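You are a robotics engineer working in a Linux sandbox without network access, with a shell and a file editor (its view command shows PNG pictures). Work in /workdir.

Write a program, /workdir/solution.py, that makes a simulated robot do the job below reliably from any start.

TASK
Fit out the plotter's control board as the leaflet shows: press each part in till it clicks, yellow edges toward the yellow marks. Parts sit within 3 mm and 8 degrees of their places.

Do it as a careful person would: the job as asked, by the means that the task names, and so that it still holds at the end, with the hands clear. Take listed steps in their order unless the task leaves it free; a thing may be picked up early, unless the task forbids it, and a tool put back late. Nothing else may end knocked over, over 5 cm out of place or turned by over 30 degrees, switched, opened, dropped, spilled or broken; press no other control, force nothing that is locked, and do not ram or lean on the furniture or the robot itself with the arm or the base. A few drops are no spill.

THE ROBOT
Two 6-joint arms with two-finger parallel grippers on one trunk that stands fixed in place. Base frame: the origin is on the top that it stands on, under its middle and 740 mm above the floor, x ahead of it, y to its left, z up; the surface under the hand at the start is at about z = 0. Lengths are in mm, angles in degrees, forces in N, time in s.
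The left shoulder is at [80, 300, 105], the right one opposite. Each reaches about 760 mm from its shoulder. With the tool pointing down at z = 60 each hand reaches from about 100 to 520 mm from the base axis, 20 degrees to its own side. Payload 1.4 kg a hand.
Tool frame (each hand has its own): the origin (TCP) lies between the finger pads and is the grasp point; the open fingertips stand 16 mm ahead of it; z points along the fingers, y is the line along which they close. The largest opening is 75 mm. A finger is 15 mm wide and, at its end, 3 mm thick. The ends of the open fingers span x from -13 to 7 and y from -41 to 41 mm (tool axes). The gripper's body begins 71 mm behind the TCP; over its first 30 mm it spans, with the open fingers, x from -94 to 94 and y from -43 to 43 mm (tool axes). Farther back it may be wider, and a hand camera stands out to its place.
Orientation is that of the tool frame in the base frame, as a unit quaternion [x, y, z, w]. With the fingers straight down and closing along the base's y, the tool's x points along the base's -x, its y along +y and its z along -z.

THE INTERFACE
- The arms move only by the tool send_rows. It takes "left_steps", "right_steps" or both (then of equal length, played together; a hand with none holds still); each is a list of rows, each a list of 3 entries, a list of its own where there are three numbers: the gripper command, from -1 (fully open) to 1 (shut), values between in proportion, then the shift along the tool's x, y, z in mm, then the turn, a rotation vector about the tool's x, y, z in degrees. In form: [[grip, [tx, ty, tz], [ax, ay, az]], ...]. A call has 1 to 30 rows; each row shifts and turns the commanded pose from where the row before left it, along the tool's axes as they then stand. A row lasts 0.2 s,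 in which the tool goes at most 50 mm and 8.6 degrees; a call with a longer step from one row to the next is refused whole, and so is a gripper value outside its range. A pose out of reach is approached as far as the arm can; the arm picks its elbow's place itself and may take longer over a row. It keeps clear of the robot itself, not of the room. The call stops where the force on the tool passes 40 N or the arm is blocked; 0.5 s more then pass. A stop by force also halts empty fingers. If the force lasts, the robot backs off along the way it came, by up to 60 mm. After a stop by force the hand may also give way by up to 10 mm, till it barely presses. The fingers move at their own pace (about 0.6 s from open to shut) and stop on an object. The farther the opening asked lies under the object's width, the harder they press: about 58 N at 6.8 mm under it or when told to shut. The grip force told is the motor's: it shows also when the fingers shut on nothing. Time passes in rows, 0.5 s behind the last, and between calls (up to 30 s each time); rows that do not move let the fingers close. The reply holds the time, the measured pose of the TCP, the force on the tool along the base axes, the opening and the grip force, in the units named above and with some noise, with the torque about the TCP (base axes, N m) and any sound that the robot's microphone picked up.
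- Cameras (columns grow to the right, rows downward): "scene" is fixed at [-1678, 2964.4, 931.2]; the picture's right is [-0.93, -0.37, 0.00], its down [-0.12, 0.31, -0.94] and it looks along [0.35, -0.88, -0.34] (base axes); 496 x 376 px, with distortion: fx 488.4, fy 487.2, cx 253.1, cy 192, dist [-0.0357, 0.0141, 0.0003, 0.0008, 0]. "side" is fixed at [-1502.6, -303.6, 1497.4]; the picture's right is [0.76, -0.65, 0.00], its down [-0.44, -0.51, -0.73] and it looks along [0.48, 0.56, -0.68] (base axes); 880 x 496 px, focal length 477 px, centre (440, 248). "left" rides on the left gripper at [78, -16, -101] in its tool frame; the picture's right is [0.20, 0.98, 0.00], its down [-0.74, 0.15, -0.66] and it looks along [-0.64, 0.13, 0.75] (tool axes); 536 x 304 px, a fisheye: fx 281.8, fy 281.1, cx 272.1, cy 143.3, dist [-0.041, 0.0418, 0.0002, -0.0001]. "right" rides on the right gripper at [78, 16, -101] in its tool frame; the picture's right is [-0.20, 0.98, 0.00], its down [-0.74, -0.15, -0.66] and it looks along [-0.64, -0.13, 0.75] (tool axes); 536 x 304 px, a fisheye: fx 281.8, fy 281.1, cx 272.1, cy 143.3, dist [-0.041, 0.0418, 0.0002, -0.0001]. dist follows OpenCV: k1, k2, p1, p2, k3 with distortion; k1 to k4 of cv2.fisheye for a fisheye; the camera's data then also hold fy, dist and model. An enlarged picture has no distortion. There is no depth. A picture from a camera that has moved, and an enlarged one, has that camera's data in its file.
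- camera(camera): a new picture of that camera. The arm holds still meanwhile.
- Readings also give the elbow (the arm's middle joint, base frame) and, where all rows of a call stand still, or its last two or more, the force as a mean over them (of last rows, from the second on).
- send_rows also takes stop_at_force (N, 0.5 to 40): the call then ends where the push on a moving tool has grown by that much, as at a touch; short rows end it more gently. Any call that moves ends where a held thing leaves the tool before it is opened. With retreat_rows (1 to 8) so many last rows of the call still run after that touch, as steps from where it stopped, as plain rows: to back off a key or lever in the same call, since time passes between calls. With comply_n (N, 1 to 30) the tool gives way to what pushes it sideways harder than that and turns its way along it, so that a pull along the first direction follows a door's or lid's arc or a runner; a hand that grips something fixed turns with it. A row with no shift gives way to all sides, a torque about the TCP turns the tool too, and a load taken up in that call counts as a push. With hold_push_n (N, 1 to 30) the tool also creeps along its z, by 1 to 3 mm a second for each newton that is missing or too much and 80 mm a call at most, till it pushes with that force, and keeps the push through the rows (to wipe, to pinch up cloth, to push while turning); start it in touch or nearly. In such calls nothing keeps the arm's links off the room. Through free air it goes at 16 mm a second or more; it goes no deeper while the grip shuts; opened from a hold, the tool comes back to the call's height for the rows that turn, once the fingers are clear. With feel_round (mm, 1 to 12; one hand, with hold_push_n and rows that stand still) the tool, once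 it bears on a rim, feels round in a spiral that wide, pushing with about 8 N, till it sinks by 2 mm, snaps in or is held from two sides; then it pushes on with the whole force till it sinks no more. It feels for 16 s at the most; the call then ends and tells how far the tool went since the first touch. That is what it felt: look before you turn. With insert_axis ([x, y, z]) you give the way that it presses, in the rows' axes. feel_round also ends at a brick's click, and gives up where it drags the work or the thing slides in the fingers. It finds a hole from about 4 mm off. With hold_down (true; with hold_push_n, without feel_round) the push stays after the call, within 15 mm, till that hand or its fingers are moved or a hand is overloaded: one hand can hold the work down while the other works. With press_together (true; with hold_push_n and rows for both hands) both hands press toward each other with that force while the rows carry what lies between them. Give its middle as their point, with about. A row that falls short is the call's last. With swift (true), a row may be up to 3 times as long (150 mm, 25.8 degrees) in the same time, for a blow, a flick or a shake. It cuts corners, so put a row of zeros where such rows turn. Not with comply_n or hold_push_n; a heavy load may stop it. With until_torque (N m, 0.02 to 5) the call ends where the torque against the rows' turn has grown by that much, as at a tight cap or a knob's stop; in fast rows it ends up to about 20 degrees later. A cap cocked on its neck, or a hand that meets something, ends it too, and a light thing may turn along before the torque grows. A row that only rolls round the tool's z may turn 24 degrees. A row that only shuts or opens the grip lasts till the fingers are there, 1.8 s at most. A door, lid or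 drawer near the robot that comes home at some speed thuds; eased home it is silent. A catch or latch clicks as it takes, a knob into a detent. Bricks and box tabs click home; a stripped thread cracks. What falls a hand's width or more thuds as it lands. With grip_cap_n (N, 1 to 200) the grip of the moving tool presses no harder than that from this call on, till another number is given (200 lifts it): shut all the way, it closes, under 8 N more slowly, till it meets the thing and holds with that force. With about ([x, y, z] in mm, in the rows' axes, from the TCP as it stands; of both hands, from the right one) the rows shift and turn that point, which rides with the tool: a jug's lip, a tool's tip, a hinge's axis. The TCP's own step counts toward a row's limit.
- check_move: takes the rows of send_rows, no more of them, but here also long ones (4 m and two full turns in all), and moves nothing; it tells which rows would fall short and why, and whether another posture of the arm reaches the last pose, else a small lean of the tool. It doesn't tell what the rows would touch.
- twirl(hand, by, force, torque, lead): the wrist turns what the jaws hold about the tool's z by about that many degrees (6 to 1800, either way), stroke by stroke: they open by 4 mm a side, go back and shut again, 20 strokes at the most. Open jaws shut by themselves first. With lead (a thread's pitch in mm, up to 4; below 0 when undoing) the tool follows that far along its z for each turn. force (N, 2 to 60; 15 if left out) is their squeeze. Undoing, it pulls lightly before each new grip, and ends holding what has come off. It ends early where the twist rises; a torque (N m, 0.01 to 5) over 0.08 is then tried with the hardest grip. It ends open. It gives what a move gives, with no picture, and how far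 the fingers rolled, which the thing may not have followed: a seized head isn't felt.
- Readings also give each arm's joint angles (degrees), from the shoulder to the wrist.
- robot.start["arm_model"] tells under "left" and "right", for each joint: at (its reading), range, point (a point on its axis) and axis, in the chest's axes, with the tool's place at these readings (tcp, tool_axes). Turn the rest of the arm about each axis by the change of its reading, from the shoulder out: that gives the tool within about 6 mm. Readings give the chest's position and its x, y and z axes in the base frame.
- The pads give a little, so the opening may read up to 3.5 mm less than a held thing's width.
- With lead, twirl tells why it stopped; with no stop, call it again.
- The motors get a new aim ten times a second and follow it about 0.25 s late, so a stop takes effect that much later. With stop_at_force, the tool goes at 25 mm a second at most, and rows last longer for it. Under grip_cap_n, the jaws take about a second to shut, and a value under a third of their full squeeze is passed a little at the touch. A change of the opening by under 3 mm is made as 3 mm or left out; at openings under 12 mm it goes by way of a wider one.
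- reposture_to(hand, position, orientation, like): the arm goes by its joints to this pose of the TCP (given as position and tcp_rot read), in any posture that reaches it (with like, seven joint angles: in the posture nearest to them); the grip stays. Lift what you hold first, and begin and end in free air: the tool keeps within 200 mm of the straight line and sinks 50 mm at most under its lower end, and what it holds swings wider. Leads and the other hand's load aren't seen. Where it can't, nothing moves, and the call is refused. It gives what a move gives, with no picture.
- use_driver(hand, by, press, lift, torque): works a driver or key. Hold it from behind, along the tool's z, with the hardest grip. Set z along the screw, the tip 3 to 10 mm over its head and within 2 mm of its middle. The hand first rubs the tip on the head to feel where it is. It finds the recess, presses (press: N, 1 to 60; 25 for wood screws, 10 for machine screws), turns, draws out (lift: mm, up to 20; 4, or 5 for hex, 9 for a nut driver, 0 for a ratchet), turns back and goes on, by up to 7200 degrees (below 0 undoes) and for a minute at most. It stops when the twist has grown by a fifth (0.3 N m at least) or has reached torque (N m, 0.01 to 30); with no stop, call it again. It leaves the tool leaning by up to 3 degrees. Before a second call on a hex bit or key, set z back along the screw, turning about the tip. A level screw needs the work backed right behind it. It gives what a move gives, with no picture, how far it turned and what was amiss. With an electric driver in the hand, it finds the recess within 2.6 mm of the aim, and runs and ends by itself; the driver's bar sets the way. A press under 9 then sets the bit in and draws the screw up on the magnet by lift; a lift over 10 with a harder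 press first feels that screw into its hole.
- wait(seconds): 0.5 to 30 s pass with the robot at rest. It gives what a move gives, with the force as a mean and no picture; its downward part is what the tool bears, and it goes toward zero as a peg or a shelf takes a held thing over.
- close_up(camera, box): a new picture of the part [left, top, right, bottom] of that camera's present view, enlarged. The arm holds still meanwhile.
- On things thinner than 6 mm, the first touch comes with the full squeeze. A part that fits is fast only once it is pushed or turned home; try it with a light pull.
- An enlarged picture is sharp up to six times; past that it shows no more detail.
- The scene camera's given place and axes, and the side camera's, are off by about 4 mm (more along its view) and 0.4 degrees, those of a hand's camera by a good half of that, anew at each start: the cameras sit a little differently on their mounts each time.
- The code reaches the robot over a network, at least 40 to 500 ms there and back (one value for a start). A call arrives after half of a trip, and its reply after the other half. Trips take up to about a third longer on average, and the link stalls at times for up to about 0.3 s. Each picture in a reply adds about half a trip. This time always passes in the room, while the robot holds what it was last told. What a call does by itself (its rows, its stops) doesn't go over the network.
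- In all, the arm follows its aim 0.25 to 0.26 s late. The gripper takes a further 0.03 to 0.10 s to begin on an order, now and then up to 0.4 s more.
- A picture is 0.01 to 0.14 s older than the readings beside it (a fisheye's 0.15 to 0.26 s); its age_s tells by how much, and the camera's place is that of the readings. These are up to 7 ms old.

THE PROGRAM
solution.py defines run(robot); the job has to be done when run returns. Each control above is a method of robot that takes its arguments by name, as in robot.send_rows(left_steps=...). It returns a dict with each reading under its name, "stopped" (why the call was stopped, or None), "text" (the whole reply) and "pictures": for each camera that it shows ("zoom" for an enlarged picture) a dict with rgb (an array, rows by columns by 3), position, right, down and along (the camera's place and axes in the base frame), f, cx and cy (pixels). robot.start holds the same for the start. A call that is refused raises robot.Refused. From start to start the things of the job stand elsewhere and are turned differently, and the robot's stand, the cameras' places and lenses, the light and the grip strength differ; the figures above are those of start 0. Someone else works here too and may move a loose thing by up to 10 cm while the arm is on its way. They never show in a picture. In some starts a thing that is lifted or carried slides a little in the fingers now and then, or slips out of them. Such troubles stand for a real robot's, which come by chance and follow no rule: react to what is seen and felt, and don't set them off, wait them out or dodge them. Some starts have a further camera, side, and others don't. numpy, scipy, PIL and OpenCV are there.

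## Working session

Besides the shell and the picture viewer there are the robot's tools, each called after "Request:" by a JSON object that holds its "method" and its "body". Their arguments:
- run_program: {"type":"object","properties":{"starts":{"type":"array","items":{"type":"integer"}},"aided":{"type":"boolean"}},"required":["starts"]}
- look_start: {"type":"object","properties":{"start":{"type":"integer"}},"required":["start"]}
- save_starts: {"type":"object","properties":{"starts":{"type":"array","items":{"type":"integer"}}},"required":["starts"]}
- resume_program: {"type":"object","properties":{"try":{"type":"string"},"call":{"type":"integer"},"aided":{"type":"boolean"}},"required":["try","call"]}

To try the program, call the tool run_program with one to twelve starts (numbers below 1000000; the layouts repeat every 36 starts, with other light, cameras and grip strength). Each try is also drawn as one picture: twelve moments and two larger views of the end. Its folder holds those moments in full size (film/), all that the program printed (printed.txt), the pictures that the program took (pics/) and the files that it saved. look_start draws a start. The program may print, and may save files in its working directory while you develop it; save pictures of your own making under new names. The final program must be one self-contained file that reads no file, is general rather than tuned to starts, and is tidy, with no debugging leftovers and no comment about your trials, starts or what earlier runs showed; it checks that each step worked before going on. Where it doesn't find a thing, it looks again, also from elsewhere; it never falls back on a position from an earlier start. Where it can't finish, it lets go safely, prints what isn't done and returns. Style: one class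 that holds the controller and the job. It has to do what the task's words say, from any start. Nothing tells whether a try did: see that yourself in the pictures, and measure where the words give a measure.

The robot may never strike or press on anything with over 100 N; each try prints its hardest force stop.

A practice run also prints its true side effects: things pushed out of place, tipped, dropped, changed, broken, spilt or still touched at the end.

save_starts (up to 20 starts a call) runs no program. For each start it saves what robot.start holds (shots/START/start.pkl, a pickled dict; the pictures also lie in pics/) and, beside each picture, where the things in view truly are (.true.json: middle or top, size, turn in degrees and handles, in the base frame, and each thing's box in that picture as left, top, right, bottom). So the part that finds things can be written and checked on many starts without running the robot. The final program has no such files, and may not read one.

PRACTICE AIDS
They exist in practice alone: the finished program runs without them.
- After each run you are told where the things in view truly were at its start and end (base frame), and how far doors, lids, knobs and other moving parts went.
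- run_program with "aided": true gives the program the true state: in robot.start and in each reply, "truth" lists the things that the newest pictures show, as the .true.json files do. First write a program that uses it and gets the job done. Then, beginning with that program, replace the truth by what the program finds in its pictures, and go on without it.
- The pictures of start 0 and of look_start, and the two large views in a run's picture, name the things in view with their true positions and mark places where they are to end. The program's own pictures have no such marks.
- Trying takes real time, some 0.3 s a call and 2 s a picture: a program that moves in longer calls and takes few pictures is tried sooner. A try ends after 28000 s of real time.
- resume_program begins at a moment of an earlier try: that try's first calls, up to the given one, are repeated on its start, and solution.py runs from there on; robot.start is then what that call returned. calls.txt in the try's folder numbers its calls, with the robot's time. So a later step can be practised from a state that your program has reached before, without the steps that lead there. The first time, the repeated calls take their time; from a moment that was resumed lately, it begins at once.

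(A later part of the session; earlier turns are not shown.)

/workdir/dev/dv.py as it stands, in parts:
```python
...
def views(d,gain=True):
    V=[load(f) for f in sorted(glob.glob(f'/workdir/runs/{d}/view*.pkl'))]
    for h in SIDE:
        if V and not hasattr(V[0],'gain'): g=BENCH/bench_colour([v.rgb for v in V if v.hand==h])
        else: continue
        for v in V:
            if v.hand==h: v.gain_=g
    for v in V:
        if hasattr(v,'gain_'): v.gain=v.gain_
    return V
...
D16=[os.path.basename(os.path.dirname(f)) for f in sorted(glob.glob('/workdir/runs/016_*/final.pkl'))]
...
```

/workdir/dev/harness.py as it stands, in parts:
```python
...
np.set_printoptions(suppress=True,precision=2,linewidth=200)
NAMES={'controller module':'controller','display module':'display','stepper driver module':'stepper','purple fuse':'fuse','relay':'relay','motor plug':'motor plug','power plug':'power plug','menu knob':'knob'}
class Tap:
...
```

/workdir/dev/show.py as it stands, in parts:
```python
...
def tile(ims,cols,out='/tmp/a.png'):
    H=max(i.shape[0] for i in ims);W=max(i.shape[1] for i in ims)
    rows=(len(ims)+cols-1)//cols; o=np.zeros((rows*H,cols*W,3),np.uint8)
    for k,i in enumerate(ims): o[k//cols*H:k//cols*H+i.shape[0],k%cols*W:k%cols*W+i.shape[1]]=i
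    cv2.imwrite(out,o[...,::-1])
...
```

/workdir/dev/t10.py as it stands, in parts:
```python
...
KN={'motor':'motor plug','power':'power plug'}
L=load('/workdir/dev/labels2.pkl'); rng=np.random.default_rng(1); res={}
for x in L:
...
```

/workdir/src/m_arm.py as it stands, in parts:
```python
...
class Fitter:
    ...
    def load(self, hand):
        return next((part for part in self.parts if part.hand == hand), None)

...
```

View /workdir/start0/pics/000_side.png

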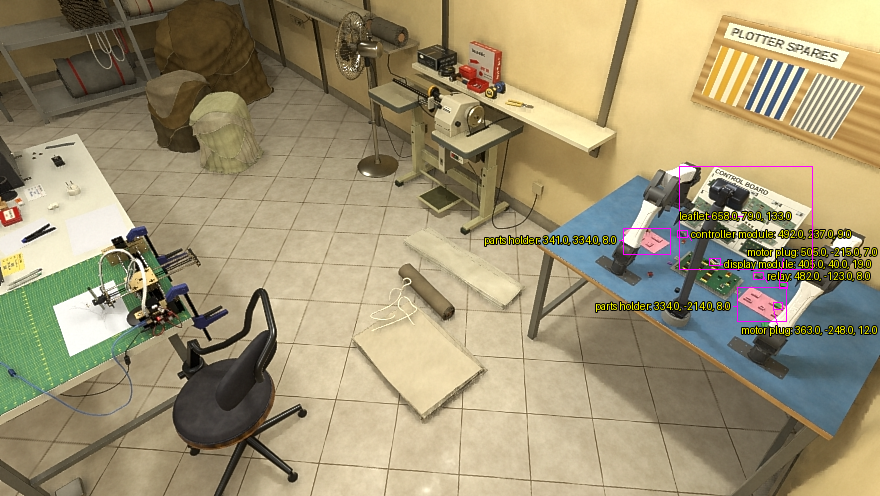

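```bash
cd /workdir; cat runs/023_start3/log.txt | cut -c1-260 | tail -42; ls runs/023_start3 | head -20; cat dev/show.py
```

```text
[60/46/8 c39 v12] right [ 0.01 -0.69 -0.84 -1.94 -0.51  5.18  0.06  0.22  0.52 -5.94 -1.22 -0.06 -0.63 -0.41]
[62/49/9 c41 v13] controller fit 0.76 [292.03 193.2   10.89] [293. 189.   9.] up [-0.01 -0.01  1.  ] low 1.9
[66/52/10 c43 v14] controller fit 0.34 [292.03 193.2   10.89] [293. 189.   9.] up [-0.01 -0.01  1.  ] low 1.9
[66/52/10 c43 v14] grasp 10.98383202886792 97 11.5 [-0.97  0.   -0.26  5.34  0.    1.    0.    0.    0.26  0.   -0.97 29.05]
[81/61/10 c54 v16] width 10.6 58.9
[81/62/10 c55 v17] inspect 0.77 [ 2.49  0.04  0.17 -0.28  0.81 -0.7 ] vs plan [ 2.27 -0.01  1.4  -0.59  0.73 -0.79]
[94/71/11 c62 v18] board 0.85 [-0.82  0.88  0.42  0.3  -0.02  0.1 ] err [ 1.65 -1.57 19.55 -0.55  0.01 -0.01]
[99/76/11 c68 v19] board 0.87 [-0.64 -1.03 -0.09  0.01 -0.03 -0.17] err [ 0.66  0.52 12.91 -0.25  0.04  0.16]
[99/77/11 c69 v20] inspect 0.79 [-0.11  0.05  0.22 -0.54 -1.13  0.4 ]
[102/78/11 c71 v20] above [-0.12  0.   11.28  0.07  0.07  0.12] F [-0.1, 1.6, 0.2] 10.6
[102/91/11 c72 v20]   >> the left tool went since the first touch: [0.3, 0.0, -2.5]
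[120/91/11 c72 v20] felt 12 [ 3.59  0.59  3.52  0.64 -0.25 -0.42] F [-3.5, 0.8, 8.4] 10.6
[120/99/11 c73 v20]   >> the left tool went since the first touch: [-0.1, 0.3, -2.4] | heard: snap | stopped in row 5 (left hand): it sank and bears again, or is held from two sides; the commanded pose is now the measured one
[132/99/11 c73 v20] felt 20 [ 2.53  1.68  2.73  0.56 -0.36 -0.27] F [0.6, -0.9, 2.6] 10.6
[132/113/11 c74 v20]   >> the left tool went since the first touch: [0.1, -0.1, -0.4]
[149/113/11 c74 v20] felt 30 [ 2.83 -0.37  0.84  0.81 -0.55 -0.63] F [1.0, -3.6, 11.6] 10.6
[150/114/11 c75 v20] rest [ 2.92 -0.17  0.75  0.81 -0.57 -0.47] F [1.3, -3.5, 11.3] 10.6
[150/115/11 c76 v21] inspect 0.78 [ 0.11 -0.08 -0.4  -0.36 -0.14 -0.85]
[154/117/11 c78 v21] cmd-q [ 0.23 -2.33 -2.89  4.57  0.5  -0.16]
[155/118/11 c80 v22] after 0.58 [ 1.53 -0.56 -3.62 -3.1  -2.57  0.86]
[155/119/11 c81 v23] [{'name': 'controller module', 'centre': [283.0, 96.0, 30.0], 'size': [44.0, 18.0, 18.0], 'yaw': -90.0, 'tilt': 1, 'foot_top_z': [21.0, 39.0]}]
[161/124/13 c84 v24] display fit 0.80 [ 349.41 -130.32    8.38] [ 349. -134.    8.] up [ 0. -0.  1.] low 0.1
[166/127/13 c86 v25] display fit 0.84 [ 350.77 -130.37    8.59] [ 349. -134.    8.] up [ 0. -0.  1.] low 0.3
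[166/128/14 c86 v25] grasp 12.622109586316585 64 35.650001525878906 [ 0.   -1.    0.    0.   -1.   -0.   -0.   -3.17  0.   -0.   -1.   27.  ]
[180/136/14 c98 v27] width 34.9 58.7
[180/137/14 c99 v28] inspect 0.76 [-0.6   0.28 -0.31 -0.48 -0.32  0.57] vs plan [ 0.65  0.27 -0.51 -0.54 -0.13  0.17]
[188/144/14 c107 v29] board 0.73 [ 0.93 -1.33 -0.18  0.19  0.03 -0.32] err [-0.94  0.51 20.82 -0.17 -0.09  0.12]
[194/148/15 c113 v30] board 0.72 [-1.07  0.51  0.06  0.01  0.05  0.11] err [ 0.72  0.13 10.14 -0.07  0.1   0.01]
[194/150/15 c114 v31] inspect 0.77 [ 0.12  0.05 -0.18 -0.34 -0.16 -0.18]
[200/154/15 c119 v31] above [ 0.93  0.61 12.18 -0.06 -0.3  -0.15] F [-0.8, -1.7, -0.4] 34.9
[200/167/15 c120 v31]   >> the right tool went since the first touch: [0.2, -0.2, -2.5]
[218/167/15 c120 v31] felt 12 [ 0.48  1.78  3.56 -1.21  0.12  0.18] F [1.3, -1.4, 11.9] 34.9
[218/180/15 c121 v31]   >> the right tool went since the first touch: [0.1, -0.2, -3.3] | heard: snap | stopped in row 5 (right hand): it sank and bears again, or is held from two sides; the commanded pose is now the measured one
[235/180/15 c121 v31] felt 20 [ 0.48 -0.03  0.99 -1.1   0.34 -0.4 ] F [-0.8, -1.1, 0.0] 34.9
[235/194/15 c122 v31]   >> the right tool went since the first touch: [-0.1, -0.1, -0.5]
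[252/194/15 c122 v31] felt 30 [ 0.02  1.28 -0.35 -1.32  0.23 -0.4 ] F [-0.2, -6.0, 8.9] 34.9
[253/195/15 c123 v31] rest [ 0.02  1.28 -0.35 -1.32  0.23 -0.4 ] F [0.3, -5.7, 9.0] 34.9
[253/196/15 c124 v32] inspect 0.73 [-0.03 -0.01 -0.01  0.06  0.11  0.  ]
[253/197/15 c125 v32]   >> stopped in row 1 (right hand): the force on the tool passed its limit at 40 N (the readings are from after the stop); the commanded pose is now the measured one
[256/198/15 c127 v32] cmd-q [-0.02 -0.19 -1.06  1.24  0.01 -0.37]
[257/199/15 c129 v33] after 0.32 [ -1.31   0.32 -11.28  -2.67   1.19  -0.88]
[257/200/15 c130 v34] [{'name': 'display module', 'centre': [285.0, 18.0, 29.0], 'size': [38.0, 29.0, 16.0], 'yaw': -91.0, 'tilt': 0, 'foot_top_z': [21.0, 37.0]}]
calls.txt
controller.pkl
display.pkl
film
film.png
log.txt
moves.pkl
pics
printed.txt
solution.py
start.pkl
view000.pkl
view001.pkl
view002.pkl
view003.pkl
view004.pkl
view005.pkl
view006.pkl
view007.pkl
view008.pkl
import sys,pickle,cv2,numpy as np
def load(f): return pickle.load(open(f,'rb'))
def tile(ims,cols,out='/tmp/a.png'):
    H=max(i.shape[0] for i in ims);W=max(i.shape[1] for i in ims)
    rows=(len(ims)+cols-1)//cols; o=np.zeros((rows*H,cols*W,3),np.uint8)
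    for k,i in enumerate(ims): o[k//cols*H:k//cols*H+i.shape[0],k%cols*W:k%cols*W+i.shape[1]]=i
    cv2.imwrite(out,o[...,::-1])
if __name__=='__main__':
    d=sys.argv[1]; cols=int(sys.argv[2])
    tile([load(f'{d}/shot{int(i):03d}.pkl')['rgb'][::-1,::-1] for i in sys.argv[3:]],cols)
```

```bash
cd /workdir/dev; cat > /tmp/k.py <<'E'
import sys; sys.path.insert(0,'/workdir/dev')
from dv import *
ims=[]
for d in D16:
    for f in sorted(glob.glob(f'/workdir/runs/{d}/view*.pkl')):
        v=load(f)
        t=getattr(v,'thing',None)
        if t and t['name']=='menu knob' and v.tag=='near':
            im=np.ascontiguousarray(v.rgb[::-1,::-1][120:416,120:416]); im=(255*(im/255.)**.6).astype('u1')
            cv2.putText(im,f"{d[-2:]} tilt {t.get('tilt')} {t['size']}",(3,16),0,.45,(255,255,0),1); ims.append(im)
print(len(ims)); tile(ims[:15],5)
E
python3 /tmp/k.py; ls /workdir/runs | head -30 | tr '\n' ' '; ls /workdir/*.png /workdir/dev/*.png 2>/dev/null
```

```text
3
002_start1 003_start0 004_start0 005_start0 006_start0 007_start1 007_start2 007_start4 007_start5 008_start1 008_start4 008_start5 009_start1 010_start1 010_start3 010_start8 011_start3 011_start8 012_start3 013_start1 014_start1 015_start0 015_start1 015_start10 015_start2 015_start3 015_start4 015_start5 015_start6 015_start7 
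```

View /tmp/a.png

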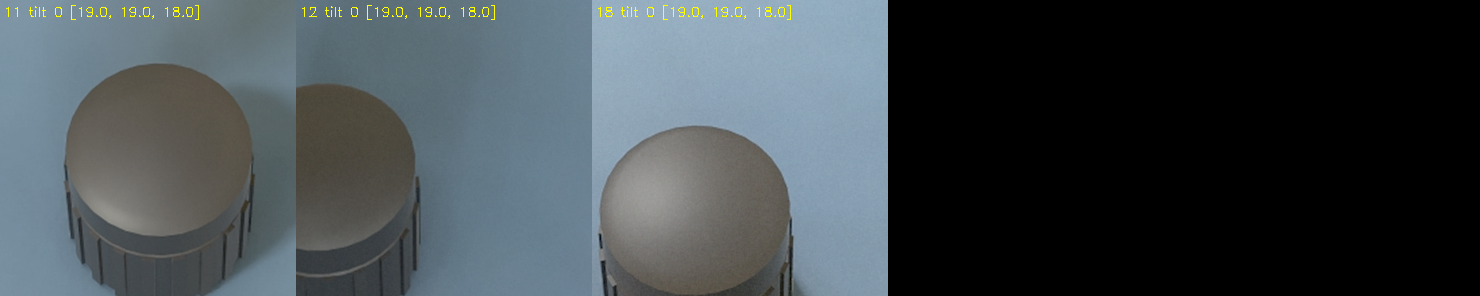

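```bash
cd /workdir/dev; cat > /tmp/k.py <<'E'
import sys; sys.path.insert(0,'/workdir/dev')
from dv import *
import collections
seen={}
for f in glob.glob('/workdir/shots/*/**/*.true.json',recursive=True)+glob.glob('/workdir/runs/010_*/thing*.json'):
    j=json.load(open(f))
    for t in (j if isinstance(j,list) else j.get('things',[j])):
        if isinstance(t,dict) and t.get('name')=='menu knob': seen[f.split('/')[3]]=(t['centre'],t.get('tilt'),f.split('/')[-1])
print(seen)
ims=[]
for d in D16:
    for f in sorted(glob.glob(f'/workdir/runs/{d}/view*.pkl')):
        v=load(f)
        for t in getattr(v,'truth',[]) or []:
            pass
        t=getattr(v,'thing',None)
        if t and t['name']=='menu knob': print(d,v.tag,t['centre'],t.get('tilt'))
E
python3 /tmp/k.py | cut -c1-1500; ls /workdir/runs/010_start1 | head -8; python3 - <<'E'
import json,glob
for f in sorted(glob.glob('/workdir/runs/010_*/thing*.json')):
    j=json.load(open(f))
    if 'knob' in json.dumps(j): print(f,str(j)[:200])
E
```

```text
{'3': ([462.0, 129.0, 9.0], 0, '000_left.true.json'), '8': ([230.0, -366.0, 9.0], 0, '000_left.true.json'), '5': ([491.0, -413.0, 9.0], 0, '000_left.true.json'), '9': ([174.0, -489.0, 9.0], 0, '000_left.true.json'), '2': ([346.0, -443.0, 9.0], 0, '000_left.true.json'), '11': ([160.0, -123.0, 9.0], 0, '000_left.true.json'), '13': ([379.0, 186.0, 9.0], 0, '000_left.true.json'), '6': ([443.0, -154.0, 9.0], 0, '000_left.true.json'), '19': ([310.0, 13.0, 9.0], 0, '000_left.true.json'), '7': ([410.0, -180.0, 9.0], 0, '000_left.true.json'), '10': ([460.0, -7.0, 9.0], 0, '000_left.true.json'), '18': ([453.0, -257.0, 9.0], 0, '000_left.true.json'), '15': ([402.0, -164.0, 9.0], 0, '000_left.true.json'), '16': ([417.0, -246.0, 9.0], 0, '000_left.true.json'), '4': ([455.0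, 234.0, 9.0], 0, '000_left.true.json'), '1': ([480.0, -129.0, 9.0], 0, '000_left.true.json'), '010_start3': ([462.0, 129.0, 9.0], 0, 'thing038.json'), '010_start8': ([230.0, -366.0, 9.0], 0, 'thing005.json'), '010_start1': ([480.0, -129.0, 9.0], 0, 'thing036.json')}
016_start11 far [160.0, -123.0, 9.0] 0
016_start11 near [160.0, -123.0, 9.0] 0
016_start12 far [243.0, -29.0, 9.0] 0
016_start12 near [243.0, -29.0, 9.0] 0
016_start13 far [379.0, 186.0, 9.0] 0
016_start14 far [144.0, -77.0, 9.0] 0
016_start15 far [402.0, -164.0, 9.0] 0
016_start17 far [79.0, -86.0, 9.0] 0
016_start18 far [453.0, -257.0, 9.0] 0
016_start18 near [453.0, -257.0, 9.0] 0
calls.txt
film
film.png
pics
printed.txt
shot000.pkl
shot001.pkl
shot002.pkl
/workdir/runs/010_start1/thing032.json {'name': 'menu knob', 'centre': [480.0, -129.0, 9.0], 'size': [19.0, 19.0, 18.0], 'yaw': 80.0, 'tilt': 0, 'foot_top_z': [0.0, 18.0]}
/workdir/runs/010_start1/thing034.json {'name': 'menu knob', 'centre': [480.0, -129.0, 9.0], 'size': [19.0, 19.0, 18.0], 'yaw': 80.0, 'tilt': 0, 'foot_top_z': [0.0, 18.0]}
/workdir/runs/010_start1/thing036.json {'name': 'menu knob', 'centre': [480.0, -129.0, 9.0], 'size': [19.0, 19.0, 18.0], 'yaw': 80.0, 'tilt': 0, 'foot_top_z': [0.0, 18.0]}
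/workdir/runs/010_start3/thing036.json {'name': 'menu knob', 'centre': [462.0, 129.0, 9.0], 'size': [19.0, 19.0, 18.0], 'yaw': 111.0, 'tilt': 0, 'foot_top_z': [0.0, 18.0]}
/workdir/runs/010_start3/thing038.json {'name': 'menu knob', 'centre': [462.0, 129.0, 9.0], 'size': [19.0, 19.0, 18.0], 'yaw': 111.0, 'tilt': 0, 'foot_top_z': [0.0, 18.0]}
/workdir/runs/010_start3/thing040.json {'name': 'menu knob', 'centre': [462.0, 129.0, 9.0], 'size': [19.0, 19.0, 18.0], 'yaw': 111.0, 'tilt': 0, 'foot_top_z': [0.0, 18.0]}
/workdir/runs/010_start8/thing001.json {'name': 'menu knob', 'centre': [230.0, -366.0, 9.0], 'size': [19.0, 19.0, 18.0], 'yaw': 15.0, 'tilt': 0, 'foot_top_z': [0.0, 18.0]}
/workdir/runs/010_start8/thing003.json {'name': 'menu knob', 'centre': [230.0, -366.0, 9.0], 'size': [19.0, 19.0, 18.0], 'yaw': 15.0, 'tilt': 0, 'foot_top_z': [0.0, 18.0]}
/workdir/runs/010_start8/thing005.json {'name': 'menu knob', 'centre': [230.0, -366.0, 9.0], 'size': [19.0, 19.0, 18.0], 'yaw': 15.0, 'tilt': 0, 'foot_top_z': [0.0, 18.0]}
```

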